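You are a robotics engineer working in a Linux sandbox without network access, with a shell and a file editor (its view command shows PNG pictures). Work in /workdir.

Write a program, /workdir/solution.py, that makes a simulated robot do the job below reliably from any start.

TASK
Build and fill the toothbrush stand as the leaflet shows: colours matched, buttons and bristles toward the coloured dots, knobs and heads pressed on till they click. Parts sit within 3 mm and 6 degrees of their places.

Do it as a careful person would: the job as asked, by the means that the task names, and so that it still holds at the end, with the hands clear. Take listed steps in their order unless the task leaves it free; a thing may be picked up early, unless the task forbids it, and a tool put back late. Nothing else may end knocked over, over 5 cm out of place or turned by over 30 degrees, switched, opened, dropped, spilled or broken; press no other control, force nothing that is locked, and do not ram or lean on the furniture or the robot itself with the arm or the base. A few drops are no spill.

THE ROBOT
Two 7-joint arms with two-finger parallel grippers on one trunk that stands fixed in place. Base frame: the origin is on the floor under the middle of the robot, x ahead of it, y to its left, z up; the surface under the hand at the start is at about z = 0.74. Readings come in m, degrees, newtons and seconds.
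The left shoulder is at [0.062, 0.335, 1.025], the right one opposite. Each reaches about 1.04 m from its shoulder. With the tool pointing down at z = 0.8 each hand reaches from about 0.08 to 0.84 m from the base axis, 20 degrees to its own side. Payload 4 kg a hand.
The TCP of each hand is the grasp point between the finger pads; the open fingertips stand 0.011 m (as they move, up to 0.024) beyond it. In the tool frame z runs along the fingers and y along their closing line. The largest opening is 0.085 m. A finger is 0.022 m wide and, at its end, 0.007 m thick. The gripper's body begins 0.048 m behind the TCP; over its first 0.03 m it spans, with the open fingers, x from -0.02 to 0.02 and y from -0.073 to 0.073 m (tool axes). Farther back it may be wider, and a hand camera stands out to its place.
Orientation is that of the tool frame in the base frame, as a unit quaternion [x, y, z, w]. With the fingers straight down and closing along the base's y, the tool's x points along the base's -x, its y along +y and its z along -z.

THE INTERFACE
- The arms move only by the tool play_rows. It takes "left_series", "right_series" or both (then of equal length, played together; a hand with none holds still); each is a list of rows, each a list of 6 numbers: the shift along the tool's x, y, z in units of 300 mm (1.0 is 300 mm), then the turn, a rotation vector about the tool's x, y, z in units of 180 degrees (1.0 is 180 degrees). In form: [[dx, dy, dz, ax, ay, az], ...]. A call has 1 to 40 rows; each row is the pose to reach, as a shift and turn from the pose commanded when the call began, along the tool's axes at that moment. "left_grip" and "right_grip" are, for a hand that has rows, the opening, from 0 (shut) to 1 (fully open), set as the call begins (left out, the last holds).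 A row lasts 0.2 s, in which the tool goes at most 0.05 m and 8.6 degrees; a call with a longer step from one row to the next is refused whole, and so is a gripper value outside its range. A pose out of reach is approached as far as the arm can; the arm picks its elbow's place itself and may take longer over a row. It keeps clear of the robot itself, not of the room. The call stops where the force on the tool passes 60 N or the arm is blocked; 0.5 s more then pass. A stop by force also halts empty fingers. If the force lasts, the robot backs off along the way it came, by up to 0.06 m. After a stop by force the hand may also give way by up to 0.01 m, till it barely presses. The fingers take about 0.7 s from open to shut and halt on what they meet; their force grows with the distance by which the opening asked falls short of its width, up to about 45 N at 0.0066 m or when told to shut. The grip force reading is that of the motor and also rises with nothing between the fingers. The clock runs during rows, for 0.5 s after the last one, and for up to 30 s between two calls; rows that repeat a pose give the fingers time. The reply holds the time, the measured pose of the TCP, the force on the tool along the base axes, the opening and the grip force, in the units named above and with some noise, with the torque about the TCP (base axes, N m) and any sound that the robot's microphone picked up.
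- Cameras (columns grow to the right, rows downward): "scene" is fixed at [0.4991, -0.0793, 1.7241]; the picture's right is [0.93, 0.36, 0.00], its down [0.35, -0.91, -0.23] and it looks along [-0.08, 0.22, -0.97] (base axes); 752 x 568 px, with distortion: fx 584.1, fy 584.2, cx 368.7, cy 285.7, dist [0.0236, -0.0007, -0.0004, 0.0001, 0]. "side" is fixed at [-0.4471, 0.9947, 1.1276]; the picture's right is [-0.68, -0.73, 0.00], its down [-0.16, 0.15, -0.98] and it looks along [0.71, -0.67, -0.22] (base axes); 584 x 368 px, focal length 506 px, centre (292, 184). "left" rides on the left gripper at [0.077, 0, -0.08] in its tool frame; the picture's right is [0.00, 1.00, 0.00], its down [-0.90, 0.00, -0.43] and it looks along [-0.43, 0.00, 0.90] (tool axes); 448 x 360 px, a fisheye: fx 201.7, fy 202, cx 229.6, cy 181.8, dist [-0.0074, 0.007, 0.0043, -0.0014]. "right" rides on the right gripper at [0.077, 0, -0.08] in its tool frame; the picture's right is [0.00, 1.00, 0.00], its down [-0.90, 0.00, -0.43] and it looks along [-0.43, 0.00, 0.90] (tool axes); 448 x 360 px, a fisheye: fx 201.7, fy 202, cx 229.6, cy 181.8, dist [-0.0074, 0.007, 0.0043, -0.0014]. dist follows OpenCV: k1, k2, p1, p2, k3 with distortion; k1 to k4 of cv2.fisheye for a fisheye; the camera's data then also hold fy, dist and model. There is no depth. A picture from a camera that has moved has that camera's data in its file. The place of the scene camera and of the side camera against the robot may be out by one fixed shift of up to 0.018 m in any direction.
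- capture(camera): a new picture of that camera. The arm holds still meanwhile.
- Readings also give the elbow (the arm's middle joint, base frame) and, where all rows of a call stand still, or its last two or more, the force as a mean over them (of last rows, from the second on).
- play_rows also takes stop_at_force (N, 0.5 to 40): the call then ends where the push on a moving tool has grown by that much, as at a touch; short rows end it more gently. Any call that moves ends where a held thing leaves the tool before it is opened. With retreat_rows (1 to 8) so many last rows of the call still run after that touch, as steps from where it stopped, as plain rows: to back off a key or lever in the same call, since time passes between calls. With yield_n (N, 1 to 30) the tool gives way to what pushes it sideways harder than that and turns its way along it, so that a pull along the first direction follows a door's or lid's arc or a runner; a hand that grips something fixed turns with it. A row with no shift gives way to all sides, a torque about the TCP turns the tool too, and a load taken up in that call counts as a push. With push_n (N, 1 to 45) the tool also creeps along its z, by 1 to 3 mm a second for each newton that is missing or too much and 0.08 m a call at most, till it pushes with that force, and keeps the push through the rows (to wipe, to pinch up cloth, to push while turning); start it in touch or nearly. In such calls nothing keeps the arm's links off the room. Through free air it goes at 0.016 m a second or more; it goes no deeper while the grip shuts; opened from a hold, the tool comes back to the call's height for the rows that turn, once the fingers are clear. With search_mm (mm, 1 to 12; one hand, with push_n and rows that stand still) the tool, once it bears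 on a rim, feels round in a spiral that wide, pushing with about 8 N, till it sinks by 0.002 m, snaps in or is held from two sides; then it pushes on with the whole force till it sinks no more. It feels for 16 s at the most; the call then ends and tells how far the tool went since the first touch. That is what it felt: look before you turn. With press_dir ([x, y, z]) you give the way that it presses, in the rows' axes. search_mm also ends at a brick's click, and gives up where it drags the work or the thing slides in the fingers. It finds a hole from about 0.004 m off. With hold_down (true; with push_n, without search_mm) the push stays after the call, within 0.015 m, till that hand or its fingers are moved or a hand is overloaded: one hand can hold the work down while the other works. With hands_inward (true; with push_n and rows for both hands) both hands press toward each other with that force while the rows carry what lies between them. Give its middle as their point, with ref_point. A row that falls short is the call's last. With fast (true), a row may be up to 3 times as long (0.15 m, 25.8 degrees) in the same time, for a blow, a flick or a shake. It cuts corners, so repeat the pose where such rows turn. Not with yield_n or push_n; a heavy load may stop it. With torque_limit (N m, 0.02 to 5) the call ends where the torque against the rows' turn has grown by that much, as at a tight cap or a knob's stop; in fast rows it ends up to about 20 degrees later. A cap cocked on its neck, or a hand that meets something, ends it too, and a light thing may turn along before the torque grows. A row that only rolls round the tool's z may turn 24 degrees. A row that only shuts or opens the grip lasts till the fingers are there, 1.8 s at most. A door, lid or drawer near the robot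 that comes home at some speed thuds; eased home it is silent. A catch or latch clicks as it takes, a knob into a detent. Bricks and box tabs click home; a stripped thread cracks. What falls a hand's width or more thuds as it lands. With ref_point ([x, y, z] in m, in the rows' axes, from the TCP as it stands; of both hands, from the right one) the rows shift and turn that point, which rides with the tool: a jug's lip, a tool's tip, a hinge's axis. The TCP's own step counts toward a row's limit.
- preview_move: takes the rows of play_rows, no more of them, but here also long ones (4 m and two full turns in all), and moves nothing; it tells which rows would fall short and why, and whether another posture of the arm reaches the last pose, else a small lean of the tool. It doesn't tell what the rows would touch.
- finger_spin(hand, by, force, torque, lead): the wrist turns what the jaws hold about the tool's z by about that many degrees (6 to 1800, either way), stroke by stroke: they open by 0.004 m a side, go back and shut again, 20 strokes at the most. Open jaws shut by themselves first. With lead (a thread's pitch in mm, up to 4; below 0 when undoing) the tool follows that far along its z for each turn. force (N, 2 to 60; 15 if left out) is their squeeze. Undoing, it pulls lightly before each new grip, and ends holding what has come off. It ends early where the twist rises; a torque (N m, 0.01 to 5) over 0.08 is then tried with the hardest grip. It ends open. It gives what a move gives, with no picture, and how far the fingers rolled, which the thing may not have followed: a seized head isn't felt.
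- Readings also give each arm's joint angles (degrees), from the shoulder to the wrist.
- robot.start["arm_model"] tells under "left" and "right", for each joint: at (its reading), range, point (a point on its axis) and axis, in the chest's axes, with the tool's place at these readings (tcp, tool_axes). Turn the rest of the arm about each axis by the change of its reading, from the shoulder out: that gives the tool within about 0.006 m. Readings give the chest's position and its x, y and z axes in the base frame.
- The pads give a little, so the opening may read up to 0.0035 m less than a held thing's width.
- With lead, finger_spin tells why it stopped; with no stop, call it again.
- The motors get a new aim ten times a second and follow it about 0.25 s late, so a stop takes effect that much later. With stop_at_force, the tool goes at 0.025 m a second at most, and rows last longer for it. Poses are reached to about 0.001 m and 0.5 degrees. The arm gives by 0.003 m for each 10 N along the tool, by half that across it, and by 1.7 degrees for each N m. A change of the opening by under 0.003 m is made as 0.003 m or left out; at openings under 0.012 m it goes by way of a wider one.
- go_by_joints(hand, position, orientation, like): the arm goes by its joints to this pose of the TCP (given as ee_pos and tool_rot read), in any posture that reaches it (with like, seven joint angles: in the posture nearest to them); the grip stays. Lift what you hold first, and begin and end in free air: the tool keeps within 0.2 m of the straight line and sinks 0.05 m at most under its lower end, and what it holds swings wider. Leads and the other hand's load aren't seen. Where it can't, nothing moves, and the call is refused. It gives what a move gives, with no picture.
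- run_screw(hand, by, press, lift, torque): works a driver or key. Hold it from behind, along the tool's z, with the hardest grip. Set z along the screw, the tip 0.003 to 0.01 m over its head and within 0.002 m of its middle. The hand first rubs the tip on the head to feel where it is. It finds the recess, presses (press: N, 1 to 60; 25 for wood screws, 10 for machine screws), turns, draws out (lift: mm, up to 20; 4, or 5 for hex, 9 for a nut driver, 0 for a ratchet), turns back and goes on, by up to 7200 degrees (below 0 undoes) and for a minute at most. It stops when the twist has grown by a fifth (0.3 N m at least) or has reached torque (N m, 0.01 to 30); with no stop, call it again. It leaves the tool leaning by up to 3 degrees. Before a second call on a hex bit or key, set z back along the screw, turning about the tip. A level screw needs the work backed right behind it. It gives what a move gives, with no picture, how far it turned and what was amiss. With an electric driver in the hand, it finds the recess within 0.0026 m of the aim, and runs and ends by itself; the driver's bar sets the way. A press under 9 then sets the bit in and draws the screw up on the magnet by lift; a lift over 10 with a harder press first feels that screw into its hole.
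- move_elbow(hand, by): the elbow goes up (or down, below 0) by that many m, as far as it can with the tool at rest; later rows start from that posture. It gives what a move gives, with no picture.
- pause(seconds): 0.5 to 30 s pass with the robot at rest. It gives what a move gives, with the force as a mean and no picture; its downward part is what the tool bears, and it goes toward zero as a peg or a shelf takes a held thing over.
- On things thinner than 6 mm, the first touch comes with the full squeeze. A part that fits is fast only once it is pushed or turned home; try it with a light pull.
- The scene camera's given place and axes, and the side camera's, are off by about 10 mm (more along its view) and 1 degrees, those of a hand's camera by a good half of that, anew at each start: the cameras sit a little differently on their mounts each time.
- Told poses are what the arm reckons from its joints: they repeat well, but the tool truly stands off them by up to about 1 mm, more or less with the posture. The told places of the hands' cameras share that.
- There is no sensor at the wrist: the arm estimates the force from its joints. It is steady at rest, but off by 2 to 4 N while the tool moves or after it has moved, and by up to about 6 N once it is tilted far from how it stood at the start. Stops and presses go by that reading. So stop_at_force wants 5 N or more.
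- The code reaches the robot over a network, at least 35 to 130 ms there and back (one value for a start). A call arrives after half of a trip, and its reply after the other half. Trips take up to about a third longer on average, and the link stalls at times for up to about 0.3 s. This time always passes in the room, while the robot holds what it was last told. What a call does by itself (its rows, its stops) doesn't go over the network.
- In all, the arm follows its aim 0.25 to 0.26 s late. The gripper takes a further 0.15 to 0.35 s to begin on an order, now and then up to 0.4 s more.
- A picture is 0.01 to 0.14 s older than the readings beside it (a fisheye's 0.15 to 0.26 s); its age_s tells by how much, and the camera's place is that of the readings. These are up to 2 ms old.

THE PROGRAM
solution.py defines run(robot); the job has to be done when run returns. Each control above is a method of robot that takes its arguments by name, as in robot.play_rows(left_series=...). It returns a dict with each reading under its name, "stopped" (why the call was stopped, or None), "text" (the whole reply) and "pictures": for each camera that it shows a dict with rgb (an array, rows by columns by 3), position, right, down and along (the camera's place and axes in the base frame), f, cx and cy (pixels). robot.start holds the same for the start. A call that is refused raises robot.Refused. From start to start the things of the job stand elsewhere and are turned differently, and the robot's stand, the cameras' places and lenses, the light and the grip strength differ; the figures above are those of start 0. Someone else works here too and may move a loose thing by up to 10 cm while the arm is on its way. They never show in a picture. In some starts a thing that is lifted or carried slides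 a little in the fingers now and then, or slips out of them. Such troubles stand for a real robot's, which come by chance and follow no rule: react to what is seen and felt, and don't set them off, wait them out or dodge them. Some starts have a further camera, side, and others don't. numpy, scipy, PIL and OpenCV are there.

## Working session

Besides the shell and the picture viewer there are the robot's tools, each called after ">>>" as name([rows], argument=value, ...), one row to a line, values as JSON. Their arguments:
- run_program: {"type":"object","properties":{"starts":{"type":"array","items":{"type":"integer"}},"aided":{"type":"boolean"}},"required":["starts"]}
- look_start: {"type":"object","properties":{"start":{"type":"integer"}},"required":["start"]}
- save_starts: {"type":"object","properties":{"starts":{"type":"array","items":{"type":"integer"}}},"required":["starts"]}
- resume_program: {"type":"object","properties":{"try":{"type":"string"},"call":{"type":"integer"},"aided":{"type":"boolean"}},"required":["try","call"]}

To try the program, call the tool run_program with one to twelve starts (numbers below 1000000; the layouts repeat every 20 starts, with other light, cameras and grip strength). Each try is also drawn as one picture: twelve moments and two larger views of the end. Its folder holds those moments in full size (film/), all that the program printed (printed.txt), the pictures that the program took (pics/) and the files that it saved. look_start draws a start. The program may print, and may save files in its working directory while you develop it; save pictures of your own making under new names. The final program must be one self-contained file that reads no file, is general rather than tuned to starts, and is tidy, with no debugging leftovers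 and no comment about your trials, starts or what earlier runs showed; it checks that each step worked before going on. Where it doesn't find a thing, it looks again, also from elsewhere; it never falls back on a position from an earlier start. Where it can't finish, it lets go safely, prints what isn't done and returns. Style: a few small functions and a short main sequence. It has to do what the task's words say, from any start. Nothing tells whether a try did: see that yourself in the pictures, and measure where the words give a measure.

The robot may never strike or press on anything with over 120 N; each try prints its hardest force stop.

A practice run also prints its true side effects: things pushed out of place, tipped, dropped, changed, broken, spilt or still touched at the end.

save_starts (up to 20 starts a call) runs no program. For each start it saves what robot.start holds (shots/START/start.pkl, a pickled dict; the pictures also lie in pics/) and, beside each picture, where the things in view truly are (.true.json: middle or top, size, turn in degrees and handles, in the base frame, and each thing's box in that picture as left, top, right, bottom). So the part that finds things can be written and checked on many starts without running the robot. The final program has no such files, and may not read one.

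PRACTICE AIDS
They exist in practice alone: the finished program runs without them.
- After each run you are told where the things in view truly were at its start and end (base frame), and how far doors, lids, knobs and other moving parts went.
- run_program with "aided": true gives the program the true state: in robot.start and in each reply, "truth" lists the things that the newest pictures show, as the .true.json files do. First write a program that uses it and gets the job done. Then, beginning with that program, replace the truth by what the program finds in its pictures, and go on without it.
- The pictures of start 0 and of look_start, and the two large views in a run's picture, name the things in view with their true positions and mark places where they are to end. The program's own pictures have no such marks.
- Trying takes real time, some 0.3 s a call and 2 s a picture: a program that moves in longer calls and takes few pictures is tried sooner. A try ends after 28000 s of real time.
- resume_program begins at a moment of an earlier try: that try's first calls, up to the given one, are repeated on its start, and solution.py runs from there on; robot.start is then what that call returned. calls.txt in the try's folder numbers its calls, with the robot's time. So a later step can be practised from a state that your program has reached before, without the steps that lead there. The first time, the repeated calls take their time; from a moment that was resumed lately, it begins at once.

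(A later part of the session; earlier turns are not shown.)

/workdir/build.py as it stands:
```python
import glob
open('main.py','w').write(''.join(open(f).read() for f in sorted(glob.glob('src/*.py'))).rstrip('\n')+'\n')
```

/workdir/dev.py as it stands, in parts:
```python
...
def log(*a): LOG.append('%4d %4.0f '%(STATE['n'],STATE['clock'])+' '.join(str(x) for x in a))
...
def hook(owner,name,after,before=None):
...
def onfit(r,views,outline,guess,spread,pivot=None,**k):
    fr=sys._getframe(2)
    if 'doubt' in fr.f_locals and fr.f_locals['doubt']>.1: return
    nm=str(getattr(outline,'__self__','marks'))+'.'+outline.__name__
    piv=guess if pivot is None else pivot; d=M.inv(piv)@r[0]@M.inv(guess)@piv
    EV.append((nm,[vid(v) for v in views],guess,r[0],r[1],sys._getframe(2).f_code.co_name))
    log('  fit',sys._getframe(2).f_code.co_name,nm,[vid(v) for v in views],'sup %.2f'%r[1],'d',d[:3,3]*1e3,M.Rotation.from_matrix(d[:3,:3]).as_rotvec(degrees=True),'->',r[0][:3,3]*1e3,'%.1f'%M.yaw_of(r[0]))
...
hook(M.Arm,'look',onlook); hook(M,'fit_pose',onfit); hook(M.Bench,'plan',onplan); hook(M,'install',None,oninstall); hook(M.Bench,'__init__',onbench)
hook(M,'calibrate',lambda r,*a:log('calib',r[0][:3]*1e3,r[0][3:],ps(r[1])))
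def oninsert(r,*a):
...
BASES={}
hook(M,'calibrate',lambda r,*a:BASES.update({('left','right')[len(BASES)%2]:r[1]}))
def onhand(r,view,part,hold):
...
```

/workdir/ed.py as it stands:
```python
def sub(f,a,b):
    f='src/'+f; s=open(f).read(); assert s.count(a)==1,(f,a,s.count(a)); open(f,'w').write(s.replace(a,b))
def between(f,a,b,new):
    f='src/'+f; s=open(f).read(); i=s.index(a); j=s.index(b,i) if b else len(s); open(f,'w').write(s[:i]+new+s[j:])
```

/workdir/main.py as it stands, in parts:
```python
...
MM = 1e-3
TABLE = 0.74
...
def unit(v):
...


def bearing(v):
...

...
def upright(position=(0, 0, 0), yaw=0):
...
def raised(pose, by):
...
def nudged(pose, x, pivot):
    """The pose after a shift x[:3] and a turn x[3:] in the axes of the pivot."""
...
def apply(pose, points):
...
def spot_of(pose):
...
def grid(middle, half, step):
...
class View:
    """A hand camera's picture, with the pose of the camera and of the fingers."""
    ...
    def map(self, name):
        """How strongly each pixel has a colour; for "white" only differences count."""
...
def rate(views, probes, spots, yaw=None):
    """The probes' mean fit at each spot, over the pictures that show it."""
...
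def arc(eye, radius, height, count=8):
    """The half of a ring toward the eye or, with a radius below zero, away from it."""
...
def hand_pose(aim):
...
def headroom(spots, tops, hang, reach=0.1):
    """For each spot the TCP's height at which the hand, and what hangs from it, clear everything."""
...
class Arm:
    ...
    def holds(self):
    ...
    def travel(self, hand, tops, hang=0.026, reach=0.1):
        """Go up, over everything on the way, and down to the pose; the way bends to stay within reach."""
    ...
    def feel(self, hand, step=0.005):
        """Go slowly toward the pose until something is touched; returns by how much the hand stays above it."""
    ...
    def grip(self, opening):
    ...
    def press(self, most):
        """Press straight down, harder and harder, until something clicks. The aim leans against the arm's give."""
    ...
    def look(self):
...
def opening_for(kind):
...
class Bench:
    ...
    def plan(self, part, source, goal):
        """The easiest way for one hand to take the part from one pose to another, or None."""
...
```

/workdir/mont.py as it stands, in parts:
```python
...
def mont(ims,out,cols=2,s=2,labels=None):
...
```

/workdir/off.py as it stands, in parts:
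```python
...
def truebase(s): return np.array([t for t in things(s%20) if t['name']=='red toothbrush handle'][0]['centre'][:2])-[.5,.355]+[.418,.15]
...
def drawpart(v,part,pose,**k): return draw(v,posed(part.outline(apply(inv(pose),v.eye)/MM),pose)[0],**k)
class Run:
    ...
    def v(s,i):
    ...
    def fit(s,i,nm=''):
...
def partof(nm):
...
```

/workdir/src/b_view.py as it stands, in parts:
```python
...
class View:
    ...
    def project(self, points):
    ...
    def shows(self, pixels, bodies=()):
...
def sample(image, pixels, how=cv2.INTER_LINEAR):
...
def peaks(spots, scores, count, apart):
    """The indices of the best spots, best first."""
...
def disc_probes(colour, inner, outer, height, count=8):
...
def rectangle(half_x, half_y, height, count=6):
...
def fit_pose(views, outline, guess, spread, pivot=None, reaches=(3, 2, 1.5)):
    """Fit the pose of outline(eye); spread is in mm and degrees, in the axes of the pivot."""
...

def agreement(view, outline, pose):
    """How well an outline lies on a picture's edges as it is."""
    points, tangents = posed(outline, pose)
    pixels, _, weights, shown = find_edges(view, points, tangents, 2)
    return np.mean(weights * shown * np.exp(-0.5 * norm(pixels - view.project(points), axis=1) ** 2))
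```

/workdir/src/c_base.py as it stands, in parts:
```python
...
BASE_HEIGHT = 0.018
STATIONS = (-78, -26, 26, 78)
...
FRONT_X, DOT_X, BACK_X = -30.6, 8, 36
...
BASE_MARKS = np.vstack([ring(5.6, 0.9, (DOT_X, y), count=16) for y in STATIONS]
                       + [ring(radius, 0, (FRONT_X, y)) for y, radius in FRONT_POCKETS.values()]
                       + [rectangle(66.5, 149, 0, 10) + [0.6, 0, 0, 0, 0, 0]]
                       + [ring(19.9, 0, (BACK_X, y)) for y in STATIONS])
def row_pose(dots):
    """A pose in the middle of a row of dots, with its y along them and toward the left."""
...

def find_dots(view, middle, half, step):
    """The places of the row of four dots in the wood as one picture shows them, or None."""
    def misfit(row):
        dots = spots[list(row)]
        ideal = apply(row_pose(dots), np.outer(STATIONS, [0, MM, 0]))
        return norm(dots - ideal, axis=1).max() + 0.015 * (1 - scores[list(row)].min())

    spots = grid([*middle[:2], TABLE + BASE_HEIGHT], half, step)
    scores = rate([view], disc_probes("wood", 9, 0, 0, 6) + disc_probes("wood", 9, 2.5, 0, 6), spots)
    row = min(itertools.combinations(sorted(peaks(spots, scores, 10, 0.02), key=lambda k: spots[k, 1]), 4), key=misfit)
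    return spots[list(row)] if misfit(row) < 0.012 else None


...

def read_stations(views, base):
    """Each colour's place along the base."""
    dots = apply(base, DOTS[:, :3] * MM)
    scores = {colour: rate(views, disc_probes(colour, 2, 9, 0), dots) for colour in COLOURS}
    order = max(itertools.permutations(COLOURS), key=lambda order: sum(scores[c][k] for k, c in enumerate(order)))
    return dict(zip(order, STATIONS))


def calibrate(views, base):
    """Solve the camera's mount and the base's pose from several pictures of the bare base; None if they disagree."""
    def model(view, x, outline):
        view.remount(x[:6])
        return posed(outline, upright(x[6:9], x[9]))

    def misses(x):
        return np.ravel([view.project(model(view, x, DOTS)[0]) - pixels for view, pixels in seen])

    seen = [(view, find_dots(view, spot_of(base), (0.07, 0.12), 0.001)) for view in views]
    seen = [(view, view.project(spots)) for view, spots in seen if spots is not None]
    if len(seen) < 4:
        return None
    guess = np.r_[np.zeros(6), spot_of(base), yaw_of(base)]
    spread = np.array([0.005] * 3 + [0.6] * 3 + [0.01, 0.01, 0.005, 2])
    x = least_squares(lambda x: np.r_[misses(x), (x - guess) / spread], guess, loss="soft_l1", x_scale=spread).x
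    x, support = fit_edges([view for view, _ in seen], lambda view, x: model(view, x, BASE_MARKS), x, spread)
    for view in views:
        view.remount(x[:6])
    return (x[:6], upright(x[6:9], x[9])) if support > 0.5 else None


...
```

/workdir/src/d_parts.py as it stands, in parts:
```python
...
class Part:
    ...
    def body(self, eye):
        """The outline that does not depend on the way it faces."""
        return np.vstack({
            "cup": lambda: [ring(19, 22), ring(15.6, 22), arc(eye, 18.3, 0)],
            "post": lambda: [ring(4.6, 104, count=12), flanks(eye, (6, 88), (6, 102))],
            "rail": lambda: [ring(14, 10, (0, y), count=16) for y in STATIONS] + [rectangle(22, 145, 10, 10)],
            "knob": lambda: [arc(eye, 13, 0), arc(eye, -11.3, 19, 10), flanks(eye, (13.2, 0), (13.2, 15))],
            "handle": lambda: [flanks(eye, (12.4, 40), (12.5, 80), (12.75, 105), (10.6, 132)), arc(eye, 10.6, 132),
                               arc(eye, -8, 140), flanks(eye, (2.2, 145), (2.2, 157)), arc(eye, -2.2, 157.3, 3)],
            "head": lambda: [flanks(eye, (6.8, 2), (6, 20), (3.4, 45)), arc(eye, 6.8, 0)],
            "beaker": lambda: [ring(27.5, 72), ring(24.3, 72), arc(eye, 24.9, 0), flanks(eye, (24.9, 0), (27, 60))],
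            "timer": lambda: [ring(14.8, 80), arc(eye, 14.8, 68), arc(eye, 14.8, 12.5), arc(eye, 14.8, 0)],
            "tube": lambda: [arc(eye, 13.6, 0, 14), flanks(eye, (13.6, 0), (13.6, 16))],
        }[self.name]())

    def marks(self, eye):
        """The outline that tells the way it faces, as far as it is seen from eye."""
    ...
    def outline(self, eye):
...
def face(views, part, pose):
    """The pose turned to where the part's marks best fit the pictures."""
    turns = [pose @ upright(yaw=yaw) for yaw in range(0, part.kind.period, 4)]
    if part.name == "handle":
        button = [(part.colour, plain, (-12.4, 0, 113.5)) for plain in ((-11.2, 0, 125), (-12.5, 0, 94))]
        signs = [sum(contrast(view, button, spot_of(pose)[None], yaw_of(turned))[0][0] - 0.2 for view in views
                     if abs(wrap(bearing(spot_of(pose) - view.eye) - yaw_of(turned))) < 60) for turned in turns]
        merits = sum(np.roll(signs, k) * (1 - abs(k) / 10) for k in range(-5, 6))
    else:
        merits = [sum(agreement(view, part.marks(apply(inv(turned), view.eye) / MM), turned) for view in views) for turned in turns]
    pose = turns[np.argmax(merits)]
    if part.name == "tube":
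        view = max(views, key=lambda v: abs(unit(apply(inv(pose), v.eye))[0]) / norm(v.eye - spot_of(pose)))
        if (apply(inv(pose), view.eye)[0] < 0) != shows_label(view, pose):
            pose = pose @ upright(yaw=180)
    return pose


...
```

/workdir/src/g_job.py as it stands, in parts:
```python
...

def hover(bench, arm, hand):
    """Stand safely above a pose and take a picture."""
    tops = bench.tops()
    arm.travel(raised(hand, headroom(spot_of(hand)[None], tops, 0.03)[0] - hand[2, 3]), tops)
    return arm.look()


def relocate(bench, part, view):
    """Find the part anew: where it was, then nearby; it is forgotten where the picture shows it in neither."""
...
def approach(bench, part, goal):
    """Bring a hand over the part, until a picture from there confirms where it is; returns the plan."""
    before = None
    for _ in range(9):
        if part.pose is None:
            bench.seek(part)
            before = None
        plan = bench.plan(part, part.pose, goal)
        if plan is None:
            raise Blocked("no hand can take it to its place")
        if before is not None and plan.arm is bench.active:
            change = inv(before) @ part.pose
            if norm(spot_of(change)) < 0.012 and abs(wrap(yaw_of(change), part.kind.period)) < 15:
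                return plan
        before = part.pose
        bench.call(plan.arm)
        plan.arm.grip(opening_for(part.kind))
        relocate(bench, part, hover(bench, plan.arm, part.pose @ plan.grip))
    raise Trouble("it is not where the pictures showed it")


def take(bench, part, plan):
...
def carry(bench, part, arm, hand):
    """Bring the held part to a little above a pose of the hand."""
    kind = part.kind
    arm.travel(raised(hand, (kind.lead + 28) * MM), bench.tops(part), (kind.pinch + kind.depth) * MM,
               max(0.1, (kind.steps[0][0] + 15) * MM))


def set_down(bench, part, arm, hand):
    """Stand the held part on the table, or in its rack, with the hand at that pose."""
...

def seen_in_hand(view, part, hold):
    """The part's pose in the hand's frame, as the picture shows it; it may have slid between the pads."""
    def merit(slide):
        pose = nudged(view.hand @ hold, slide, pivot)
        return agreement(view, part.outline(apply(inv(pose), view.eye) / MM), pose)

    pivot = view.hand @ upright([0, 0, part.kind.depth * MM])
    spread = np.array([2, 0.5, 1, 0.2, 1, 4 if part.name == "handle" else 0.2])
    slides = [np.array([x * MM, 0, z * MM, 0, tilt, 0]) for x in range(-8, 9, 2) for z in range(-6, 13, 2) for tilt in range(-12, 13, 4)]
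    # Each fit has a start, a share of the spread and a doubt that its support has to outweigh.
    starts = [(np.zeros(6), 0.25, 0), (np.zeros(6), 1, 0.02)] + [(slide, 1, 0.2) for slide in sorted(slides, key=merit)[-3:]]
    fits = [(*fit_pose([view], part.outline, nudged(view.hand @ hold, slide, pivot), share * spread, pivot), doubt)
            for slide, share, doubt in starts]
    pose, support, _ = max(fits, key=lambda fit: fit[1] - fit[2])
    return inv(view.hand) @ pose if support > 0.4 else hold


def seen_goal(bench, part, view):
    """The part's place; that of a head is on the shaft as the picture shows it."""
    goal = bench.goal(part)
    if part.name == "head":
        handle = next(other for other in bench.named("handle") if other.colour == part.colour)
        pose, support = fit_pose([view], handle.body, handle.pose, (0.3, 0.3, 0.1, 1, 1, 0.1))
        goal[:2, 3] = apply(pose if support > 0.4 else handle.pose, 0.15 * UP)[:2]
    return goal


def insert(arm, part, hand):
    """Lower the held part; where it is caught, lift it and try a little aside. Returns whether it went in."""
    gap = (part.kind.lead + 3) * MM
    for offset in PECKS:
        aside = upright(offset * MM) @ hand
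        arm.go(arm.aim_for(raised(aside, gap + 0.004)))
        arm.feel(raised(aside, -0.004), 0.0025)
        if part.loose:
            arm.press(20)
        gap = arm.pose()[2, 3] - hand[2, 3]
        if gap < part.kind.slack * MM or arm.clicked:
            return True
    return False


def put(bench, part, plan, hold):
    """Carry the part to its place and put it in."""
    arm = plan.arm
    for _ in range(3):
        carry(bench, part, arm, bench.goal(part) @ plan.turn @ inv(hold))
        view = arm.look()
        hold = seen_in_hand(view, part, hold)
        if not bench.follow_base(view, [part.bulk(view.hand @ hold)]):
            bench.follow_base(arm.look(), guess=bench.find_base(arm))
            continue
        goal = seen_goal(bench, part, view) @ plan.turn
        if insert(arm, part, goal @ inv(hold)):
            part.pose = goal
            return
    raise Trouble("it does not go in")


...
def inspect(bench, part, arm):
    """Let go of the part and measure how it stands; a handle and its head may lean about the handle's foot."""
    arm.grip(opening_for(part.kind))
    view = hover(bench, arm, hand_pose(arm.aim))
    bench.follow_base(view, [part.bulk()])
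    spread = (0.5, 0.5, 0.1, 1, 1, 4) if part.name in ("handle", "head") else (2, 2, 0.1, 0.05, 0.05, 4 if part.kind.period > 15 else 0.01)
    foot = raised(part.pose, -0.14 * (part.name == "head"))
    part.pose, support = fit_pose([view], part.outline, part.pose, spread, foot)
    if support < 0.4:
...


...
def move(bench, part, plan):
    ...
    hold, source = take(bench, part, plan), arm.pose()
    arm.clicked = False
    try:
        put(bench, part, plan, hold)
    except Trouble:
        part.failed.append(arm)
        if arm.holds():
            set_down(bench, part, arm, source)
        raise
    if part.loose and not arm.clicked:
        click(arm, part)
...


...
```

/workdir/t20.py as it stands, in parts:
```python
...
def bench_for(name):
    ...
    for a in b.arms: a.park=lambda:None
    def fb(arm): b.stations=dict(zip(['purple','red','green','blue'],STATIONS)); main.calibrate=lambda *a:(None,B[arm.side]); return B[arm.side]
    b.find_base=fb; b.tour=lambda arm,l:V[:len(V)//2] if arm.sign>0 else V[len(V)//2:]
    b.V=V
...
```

View /workdir/v/a.png

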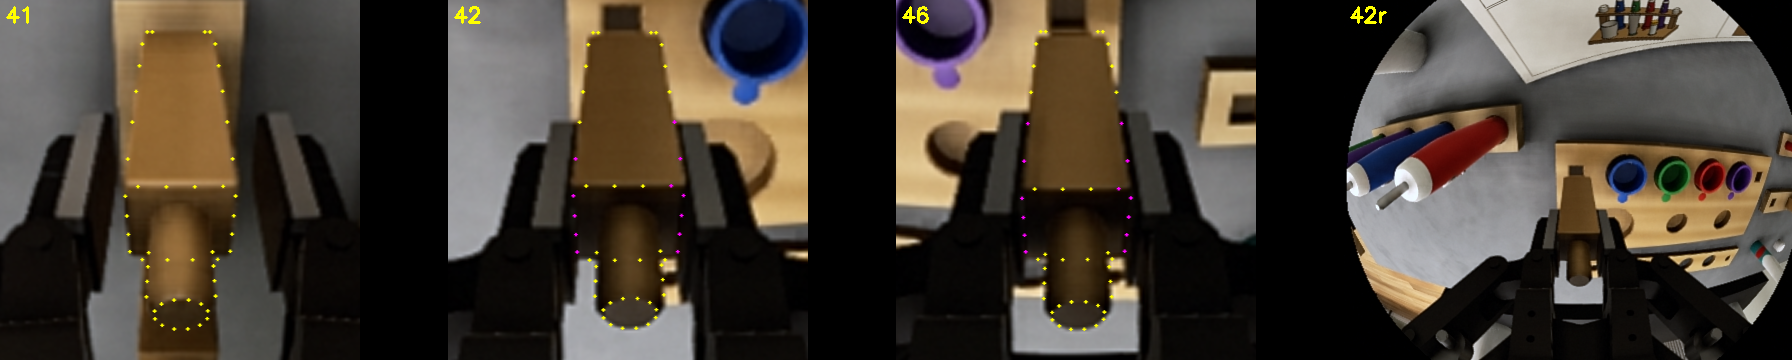

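```bash
cd /workdir && python - <<'E'
from ed import *
sub('c_base.py','disc_probes("wood", 9, 2.5, 0, 6), spots)','disc_probes("wood", 18, 2, 0, 6), spots)')
sub('c_base.py','peaks(spots, scores, 10, 0.02)','peaks(spots, scores, 14, 0.02)')
sub('c_base.py','0.015 * (1 - scores','0.012 * (1 - scores')
between('b_view.py','def agreement(',None,'''def agreement(view, outline, poses):
    """How well an outline lies on a picture's edges at each of these poses."""
    points, tangents = (rows @ poses[:, :3, :3].transpose(0, 2, 1) for rows in (outline[:, :3] * MM, outline[:, 3:]))
    pixels = view.project(points + poses[:, None, :3, 3])
    normals = unit(view.project(points + poses[:, None, :3, 3] + 1e-4 * tangents) - pixels) @ [[0, 1], [-1, 0]]
    inner, outer = (sample(view.rgb, pixels + side * normals) for side in (-0.8, 0.8))
    return (np.tanh(6 * norm(inner - outer, axis=2) / ((inner + outer).mean(2) + 80)) * view.shows(pixels)).mean(1)


''')
sub('d_parts.py','''        merits = [sum(agreement(view, part.marks(apply(inv(turned), view.eye) / MM), turned) for view in views) for turned in turns]''',
'''        merits = [sum(agreement(view, part.marks(apply(inv(turned), view.eye) / MM), turned[None])[0] for view in views)
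                  for turned in turns]''')
between('g_job.py','def seen_in_hand(','def seen_goal(','''def seen_in_hand(view, part, hold):
    """The part's pose in the hand's frame, as the picture shows it; it may have slid or tilted between the pads."""
    pivot, pose = view.hand @ upright([0, 0, part.kind.depth * MM]), view.hand @ hold
    rolls = part.name == "head"
    slides = np.array(list(itertools.product(np.arange(-6, 7, 1.5), [0], np.arange(-3, 13, 1.5),
                                             np.arange(-12, 13, 1.5) if rolls else [0], np.arange(-12, 13, 1.5), [0])))
    poses = np.tile(np.eye(4), (len(slides), 1, 1))
    poses[:, :3, :3], poses[:, :3, 3] = Rotation.from_rotvec(slides[:, 3:], degrees=True).as_matrix(), slides[:, :3] * MM
    poses = pivot @ poses @ inv(pivot) @ pose
    merits = agreement(view, part.outline(apply(inv(pose), view.eye) / MM), poses) - 0.006 * norm(slides, axis=1)
    # Each fit has a start, a share of the spread and a doubt that its support has to outweigh.
    starts = [(pose, 0.25, 0), (pose, 1, 0.02)] + [(poses[k], 1, 0.15) for k in peaks(slides, merits, 4, 3)]
    spread = np.array([2, 0.5, 1, 1 if rolls else 0.2, 1, 4 if part.name == "handle" else 0.2])
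    fits = [(*fit_pose([view], part.outline, start, share * spread, pivot), doubt) for start, share, doubt in starts]
    pose, support, _ = max(fits, key=lambda fit: fit[1] - fit[2])
    return inv(view.hand) @ pose if support > 0.4 else hold


''')
sub('g_job.py','''    """The part's place; that of a head is on the shaft as the picture shows it."""
    goal = bench.goal(part)
''','''    """The part's place; that of a post or a head is on the socket or the shaft as the picture shows it."""
    goal = bench.goal(part)
    if part.name == "post":
        pose, support = fit_pose([view], lambda eye: rectangle(8.35, 8.35, 10), goal, (1.5, 1.5, 0.02, 0.02, 0.02, 0.02))
        goal = pose if support > 0.6 else goal
''')
sub('g_job.py','(kind.lead + 28)','(kind.lead + 42)')
sub('g_job.py','''        arm.feel(raised(aside, -0.004), 0.0025)
        if part.loose:
            arm.press(20)
''','''        reached = arm.feel(raised(aside, -0.004), 0.0025) < 0.001
        if part.loose and reached:
            return False
        if part.loose:
            arm.press(20)
''')
sub('g_job.py','''def hover(bench, arm, hand):
    """Stand safely above a pose and take a picture."""
    tops = bench.tops()
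    arm.travel(raised(hand, headroom(spot_of(hand)[None], tops, 0.03)[0] - hand[2, 3]), tops)
    return arm.look()
''','''def hover(bench, arm, hand):
    """Stand safely above a pose."""
    tops = bench.tops()
    arm.travel(raised(hand, headroom(spot_of(hand)[None], tops, 0.03)[0] - hand[2, 3]), tops)
''')
sub('g_job.py','''        plan.arm.grip(opening_for(part.kind))
        relocate(bench, part, hover(bench, plan.arm, part.pose @ plan.grip))
''','''        hover(bench, plan.arm, part.pose @ plan.grip)
        plan.arm.grip(opening_for(part.kind))
        relocate(bench, part, plan.arm.look())
''')
sub('g_job.py','''    view = hover(bench, arm, hand_pose(arm.aim))
''','''    hover(bench, arm, hand_pose(arm.aim))
    view = arm.look()
''')
sub('g_job.py','''        hold = seen_in_hand(view, part, hold)
''','''        hold = seen_in_hand(view, part, hold)
''')
sub('g_job.py','''    arm.clicked = False
    try:
        put(bench, part, plan, hold)
    except Trouble:
        part.failed.append(arm)
        if arm.holds():
            set_down(bench, part, arm, source)
        raise
''','''    arm.clicked, part.held = False, True
    try:
        put(bench, part, plan, hold)
    except Trouble:
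        part.failed.append(arm)
        if arm.holds():
            set_down(bench, part, arm, source)
        raise
    finally:
        part.held = False
''')
s=open('dev.py').read()
s=s.replace("    if 'doubt' in fr.f_locals and fr.f_locals['doubt']>.1: return","    if 'share' in fr.f_locals and fr.f_locals.get('doubt',0)>.1: return").replace("hook(M,'calibrate',lambda r,*a:log(","hook(M,'calibrate',lambda r,*a:r and log(").replace("lambda r,*a:BASES.update","lambda r,*a:r and BASES.update")
open('dev.py','w').write(s)
s=open('t20.py').read()
s=s.replace("b.stations=dict(zip(['purple','red','green','blue'],STATIONS)); main.calibrate=lambda *a:(None,B[arm.side]); return B[arm.side]","b.stations=dict(zip(['purple','red','green','blue'],STATIONS)); b.base=B[arm.side]").replace("b.find_base=fb","b.measure_base=fb")
open('t20.py','w').write(s)
E
cat > t34.py <<'E'
from off import *
import sys,collections,glob,os
D=collections.defaultdict(list)
def dev(part,hold,r):
    d=r@inv(hold); piv=upright([0,0,part.kind.depth*1e-3]); d=inv(piv)@d@piv; return np.r_[d[:3,3]*1e3,Rotation.from_matrix(d[:3,:3]).as_rotvec(degrees=True)]
rng=np.random.default_rng(0); t=time.time()
for name in sys.argv[1:]:
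    r=Run(name)
    for e in r.ev:
        if e[5]=='inhand':
            p=partof(e[0]); p.held=True; v=r.v(e[1][0]); hold=inv(v.hand)@e[2]; h=seen_in_hand(v,p,hold); d=dev(p,hold,h)
            if norm(d[:3])>2.5 or norm(d[3:5])>2.5: print(name,v.id,p,d)
            piv=upright([0,0,p.kind.depth*MM]); x=np.r_[rng.uniform(-2,2)*MM,0,rng.uniform(0,7)*MM,rng.uniform(-7,7)*(p.name=='head'),rng.uniform(-6,6),0]
            h2=seen_in_hand(v,p,inv(nudged(np.eye(4),x,piv))@h); err=inv(h)@h2
            D[p.name].append(np.r_[d,norm(err[:2,3])*1e3,abs(err[2,3])*1e3,np.degrees(np.arccos(min(1,err[2,2])))])
for k,a in D.items():
    a=np.array(a); print(k,len(a),'mean',a[:,:6].mean(0).round(1),'sd',a[:,:6].std(0).round(1),'slid err xy,z,tilt: median',np.median(a[:,6:],0).round(1),'max',a[:,6:].max(0).round(1))
print(time.time()-t)
E
python t32.py | cut -c1-70 | grep "None\|False\|start15"; python t34.py 021_start1{0,1,2,3,4} > o1 & python t20.py s 020_start{1,4,5,6,7,8} 021_start1{0,1,2,3,4} > o2; wait; cat o1; grep -v leaflet o2 | sed 's/.cup [0-2], //g; s/[kbt]\(kno\|bea\|tim\) [0-2], //g'
```

```text
020_start1 0 0.27 False | 12 0.99 [-3.  1.] | 7 0.02 prgb | 7 0.04 prg
021_start15 0 0.97 [ 6. -7.] | 1 0.99 [ 3. -5.]
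021_start11 42 post [ 1.19  0.15  2.34 -0.09 -0.42  0.01]
021_start11 86 blue head [-1.86 -0.35  0.79 -4.7   1.77  0.01]
021_start14 101 timer [ 3.52 -0.22 -1.45 -0.23 -1.45  0.06]
cup 20 mean [-0.1  0.1  0.1  0.   0.2 -0. ] sd [0.4 0.3 0.3 0.  0.3 0. ] slid err xy,z,tilt: median [0.2 0.2 0.3] max [1.1 1.5 2.4]
post 12 mean [ 0.1  0.1  0.3 -0.1  0.1  0. ] sd [0.6 0.3 0.8 0.2 0.4 0. ] slid err xy,z,tilt: median [0.2 0.4 0.2] max [4.  1.8 3.7]
rail 5 mean [ 0.1 -0.3  0.2 -0.   0.   0. ] sd [0.2 0.4 0.2 0.  0.2 0.1] slid err xy,z,tilt: median [0.2 0.2 0.2] max [1.3 1.5 0.5]
knob 10 mean [-0.2  0.   0.5  0.  -0.1  0. ] sd [0.5 0.3 0.5 0.  0.1 0. ] slid err xy,z,tilt: median [0.4 0.5 3.2] max [3.4 5.6 6.8]
handle 20 mean [ 0.1 -0.1  0.2 -0.1  0.6  0. ] sd [0.4 0.5 0.4 0.2 0.5 0.7] slid err xy,z,tilt: median [1.  0.2 0.4] max [5.9 1.3 2.9]
head 18 mean [-0.3 -0.1 -0.3 -0.5  1.2 -0. ] sd [0.9 0.3 0.6 1.2 0.5 0. ] slid err xy,z,tilt: median [0.5 1.3 0.9] max [2.2 4.4 2.9]
beaker 3 mean [ 0.  -0.3  0.2  0.  -0.2 -0. ] sd [0.4 0.1 0.2 0.  0.2 0. ] slid err xy,z,tilt: median [0.4 0.1 0.3] max [0.9 3.  0.9]
timer 3 mean [ 1.1 -0.1 -0.6 -0.1 -1.   0. ] sd [1.7 0.2 0.6 0.1 0.4 0. ] slid err xy,z,tilt: median [0.2 0.2 0.4] max [0.3 0.4 0.7]
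tube 3 mean [-1.1 -0.2 -0.7  0.   0.9 -0. ] sd [0.6 0.5 0.2 0.2 0.1 0.1] slid err xy,z,tilt: median [11.8  1.9  7. ] max [12.9  4.6  9.9]
31.177860260009766
   ppos 1/2, ppos 2/-2, rrai 1/0, rhan 0/-6, ghan 1/3, bhan 1/-1, phan 1/0, rhea y2, ghea y19, bhea y-13, phea y-32, ttub 1/5
   ppos 2/1, ppos 2/0, rrai 1/-0, kkno 3, kkno 3, rhan 0/-5, ghan 1/1, bhan 1/2, phan 1/0, rhea y3, ghea y22, bhea y-15, phea y-32, ttub 1/2
   ppos 1/1, ppos 1/-2, rrai 1/-0, rhan 1/1, ghan 1/3, bhan 0/1, phan 0/-1, rhea y7, ghea y20, bhea y-12, phea y-31, ttub 1/10
   ppos 0/1, ppos 1/-2, rrai 1/-0, rhan 1/0, ghan 0/-2, bhan 1/-1, phan 1/-1, rhea y3, ghea y20, bhea y-15, phea y-30, ttub 1/-1
   ppos 1/-4, ppos 1/1, rrai 1/-0, rhan 2/3, ghan 1/3, bhan 1/-2, phan 1/-1, rhea y1, ghea y22, bhea y-14, phea y-31, ttub 1/0
   ppos 1/1, ppos 1/2, rrai 1/0, rhan 1/3, ghan 2/3, bhan 2/1, phan 2/-0, rhea y2, ghea y19, bhea y-15, phea y-32, ttub 0/-2
   ppos 0/-1, ppos 0/2, rrai 1/-0, rhan 1/-1, ghan 1/2, bhan 0/-0, phan 1/-1, rhea y1, ghea y20, bhea y-14, phea y-31, ttub 1/2
   ppos 0/2, ppos 1/0, rrai 1/-0, rhan 0/2, ghan 0/4, bhan 0/-0, phan 0/-1, rhea y2, ghea y22, bhea y-12, phea y-30, ttub 1/0
   ppos 0/-0, ppos 1/-2, rrai 1/0, rhan 1/-6, ghan 1/2, bhan 1/-2, phan 1/-0, rhea y2, ghea y21, bhea y-13, phea y-31, ttub 0/-2
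   ppos 1/1, ppos 2/-2, rrai 1/0, rhan 2/1, ghan 1/1, bhan 1/-1, phan 1/-0, rhea y4, ghea y22, bhea y-14, phea y-32, ttub 1/2
   ppos 1/1, ppos 1/-2, rrai 1/-0, kkno 3, rhan 1/-4, ghan 1/3, bhan 1/-2, phan 2/0, rhea y19, ghea y20, bhea y-16, phea y-33, ttub 0/3
```

```bash
cd /workdir && python - <<'E'
from ed import *
between('c_base.py','def find_dots(','def read_stations(','''def dot_rows(view, middle, half, step):
    """What may be the row of four dots in the wood, as one picture shows it; the likeliest first."""
    def misfit(row):
        dots = spots[row]
        ideal = apply(row_pose(dots), np.outer(STATIONS, [0, MM, 0]))
        return norm(dots - ideal, axis=1).max() + 0.012 * (1 - scores[row].min())

    spots = grid([*middle[:2], TABLE + BASE_HEIGHT], half, step)
    scores = rate([view], disc_probes("wood", 9, 0, 0, 6) + disc_probes("wood", 18, 2, 0, 6), spots)
    holes = sorted(peaks(spots, scores, 14, 0.02), key=lambda k: spots[k, 1])
    rows = sorted(map(list, itertools.combinations(holes, 4)), key=misfit)
    return [spots[row] for row in rows[:4] if misfit(row) < 0.013]


def base_in(view, middle):
    """The base's rough pose, where a picture shows its dots and its edges round that spot; else None."""
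    for dots in dot_rows(view, middle, (0.25, 0.35), 0.003):
        base = row_pose(dots) @ upright([-DOT_X * MM, 0, 0])
        if fit_pose([view], lambda eye: BASE_MARKS, base, (3, 3, 4, 0.5, 0.5, 2))[1] > 0.5:
            return base
    return None


''')
sub('c_base.py','''    seen = [(view, find_dots(view, spot_of(base), (0.07, 0.12), 0.001)) for view in views]
    seen = [(view, view.project(spots)) for view, spots in seen if spots is not None]
''','''    seen = [(view, view.project(dots)) for view in views for dots in dot_rows(view, spot_of(base), (0.07, 0.12), 0.001)[:1]]
''')
E
cat > t32.py <<'E'
from off import *
import glob,os,sys
for name in sys.argv[1:]:
    r=Run(name); s=int(name.split('start')[1]); out=[]; V=r.d['views']
    for i in [i for i in range(len(V)) if V[i][3][2,3]>1.07][:9]:
        v=View(V[i][1],np.zeros(6),V[i][2],V[i][3],V[i][4]); m=v.hand[:2,3]
        b=base_in(v,m); out.append('-' if b is None else '%.0f'%(norm(b[:2,3]-truebase(s%20))*1e3))
    print(name,' '.join(out))
E
python t32.py 020_start{1,4,7} 021_start15
cat > t35.py <<'E'
from off import *
ims=[]
for name,nm in (('021_start10','tube'),('021_start12','tube'),('021_start14','tube'),('021_start14','timer')):
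    r=Run(name); e=[e for e in r.ev if e[5]=='inhand' and nm in e[0]][0]; p=partof(e[0]); v=r.v(e[1][0]); hold=inv(v.hand)@e[2]; h=seen_in_hand(v,p,hold)
    piv=upright([0,0,p.kind.depth*MM]); h2=seen_in_hand(v,p,inv(nudged(np.eye(4),np.array([0,0,.004,0,5,0]),piv))@h)
    ims+=[drawpart(v,p,v.hand@x,n=400) for x in ((h,h2) if nm=='tube' else (hold,h))]
mont(ims,'v/a.png',cols=4,s=1)
E
python t35.py
```

```text
020_start1 3 7 7 - - 3 6 2 -
020_start4 6 9 8 - - 5 8 3 -
020_start7 2 6 6 - - 11 12 11 -
021_start15 9 6
```

View /workdir/v/a.png

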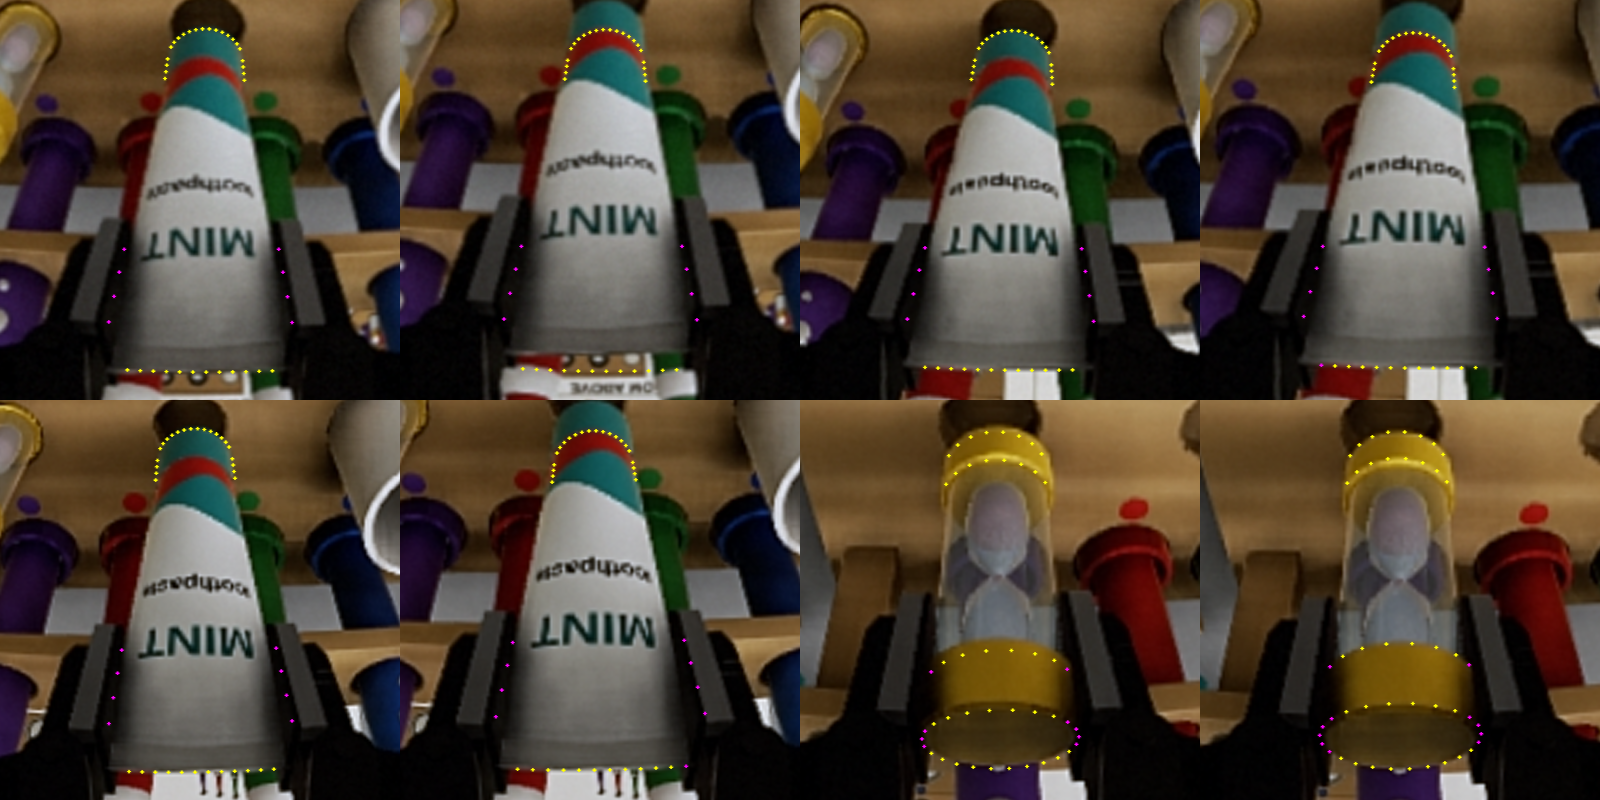

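```bash
cd /workdir && cat > t36.py <<'E'
from off import *
for name in ('021_start10','021_start12','021_start14','020_start5'):
    r=Run(name)
    for e in [e for e in r.ev if e[5] in('inhand','take') and 'tube' in e[0]]:
        v=r.v(e[1][0]); eye=apply(inv(e[3]),v.eye)/MM; hs=np.arange(8,24,.5)
        m=[agreement(v,arc(eye,13.6,h),e[3][None])[0] for h in hs]; print(name,e[5],hs[np.argmax(m)],max(m).round(2),round(bearing(eye)))
E
python t36.py
```

```text
021_start10 take 19.5 0.84 177
021_start10 inhand 19.5 0.79 178
021_start12 take 18.0 0.83 175
021_start12 inhand 19.5 0.82 176
021_start14 take 19.0 0.93 -178
021_start14 inhand 19.0 0.81 -179
020_start5 inhand 19.0 0.77 179
```

```bash
cd /workdir && python - <<'E'
from ed import *
sub('d_parts.py','[arc(eye, 13.6, 0, 14), flanks','[arc(eye, 13.6, 0, 14), arc(eye, 13.6, 19), flanks')
E
python t34.py 021_start1{0,2,4} | grep tube; python t20.py s 020_start{1,5,6} 021_start1{0,3} | grep -o "ttub.*"
```

```text
tube 3 mean [-1.  -0.2 -0.8  0.   0.8 -0. ] sd [0.6 0.5 0.2 0.2 0.1 0.1] slid err xy,z,tilt: median [0.5 1.5 1.7] max [10.2  4.2  9.6]
ttub 1/3
ttub 1/10
ttub 1/-1
ttub 1/2
ttub 1/2
```

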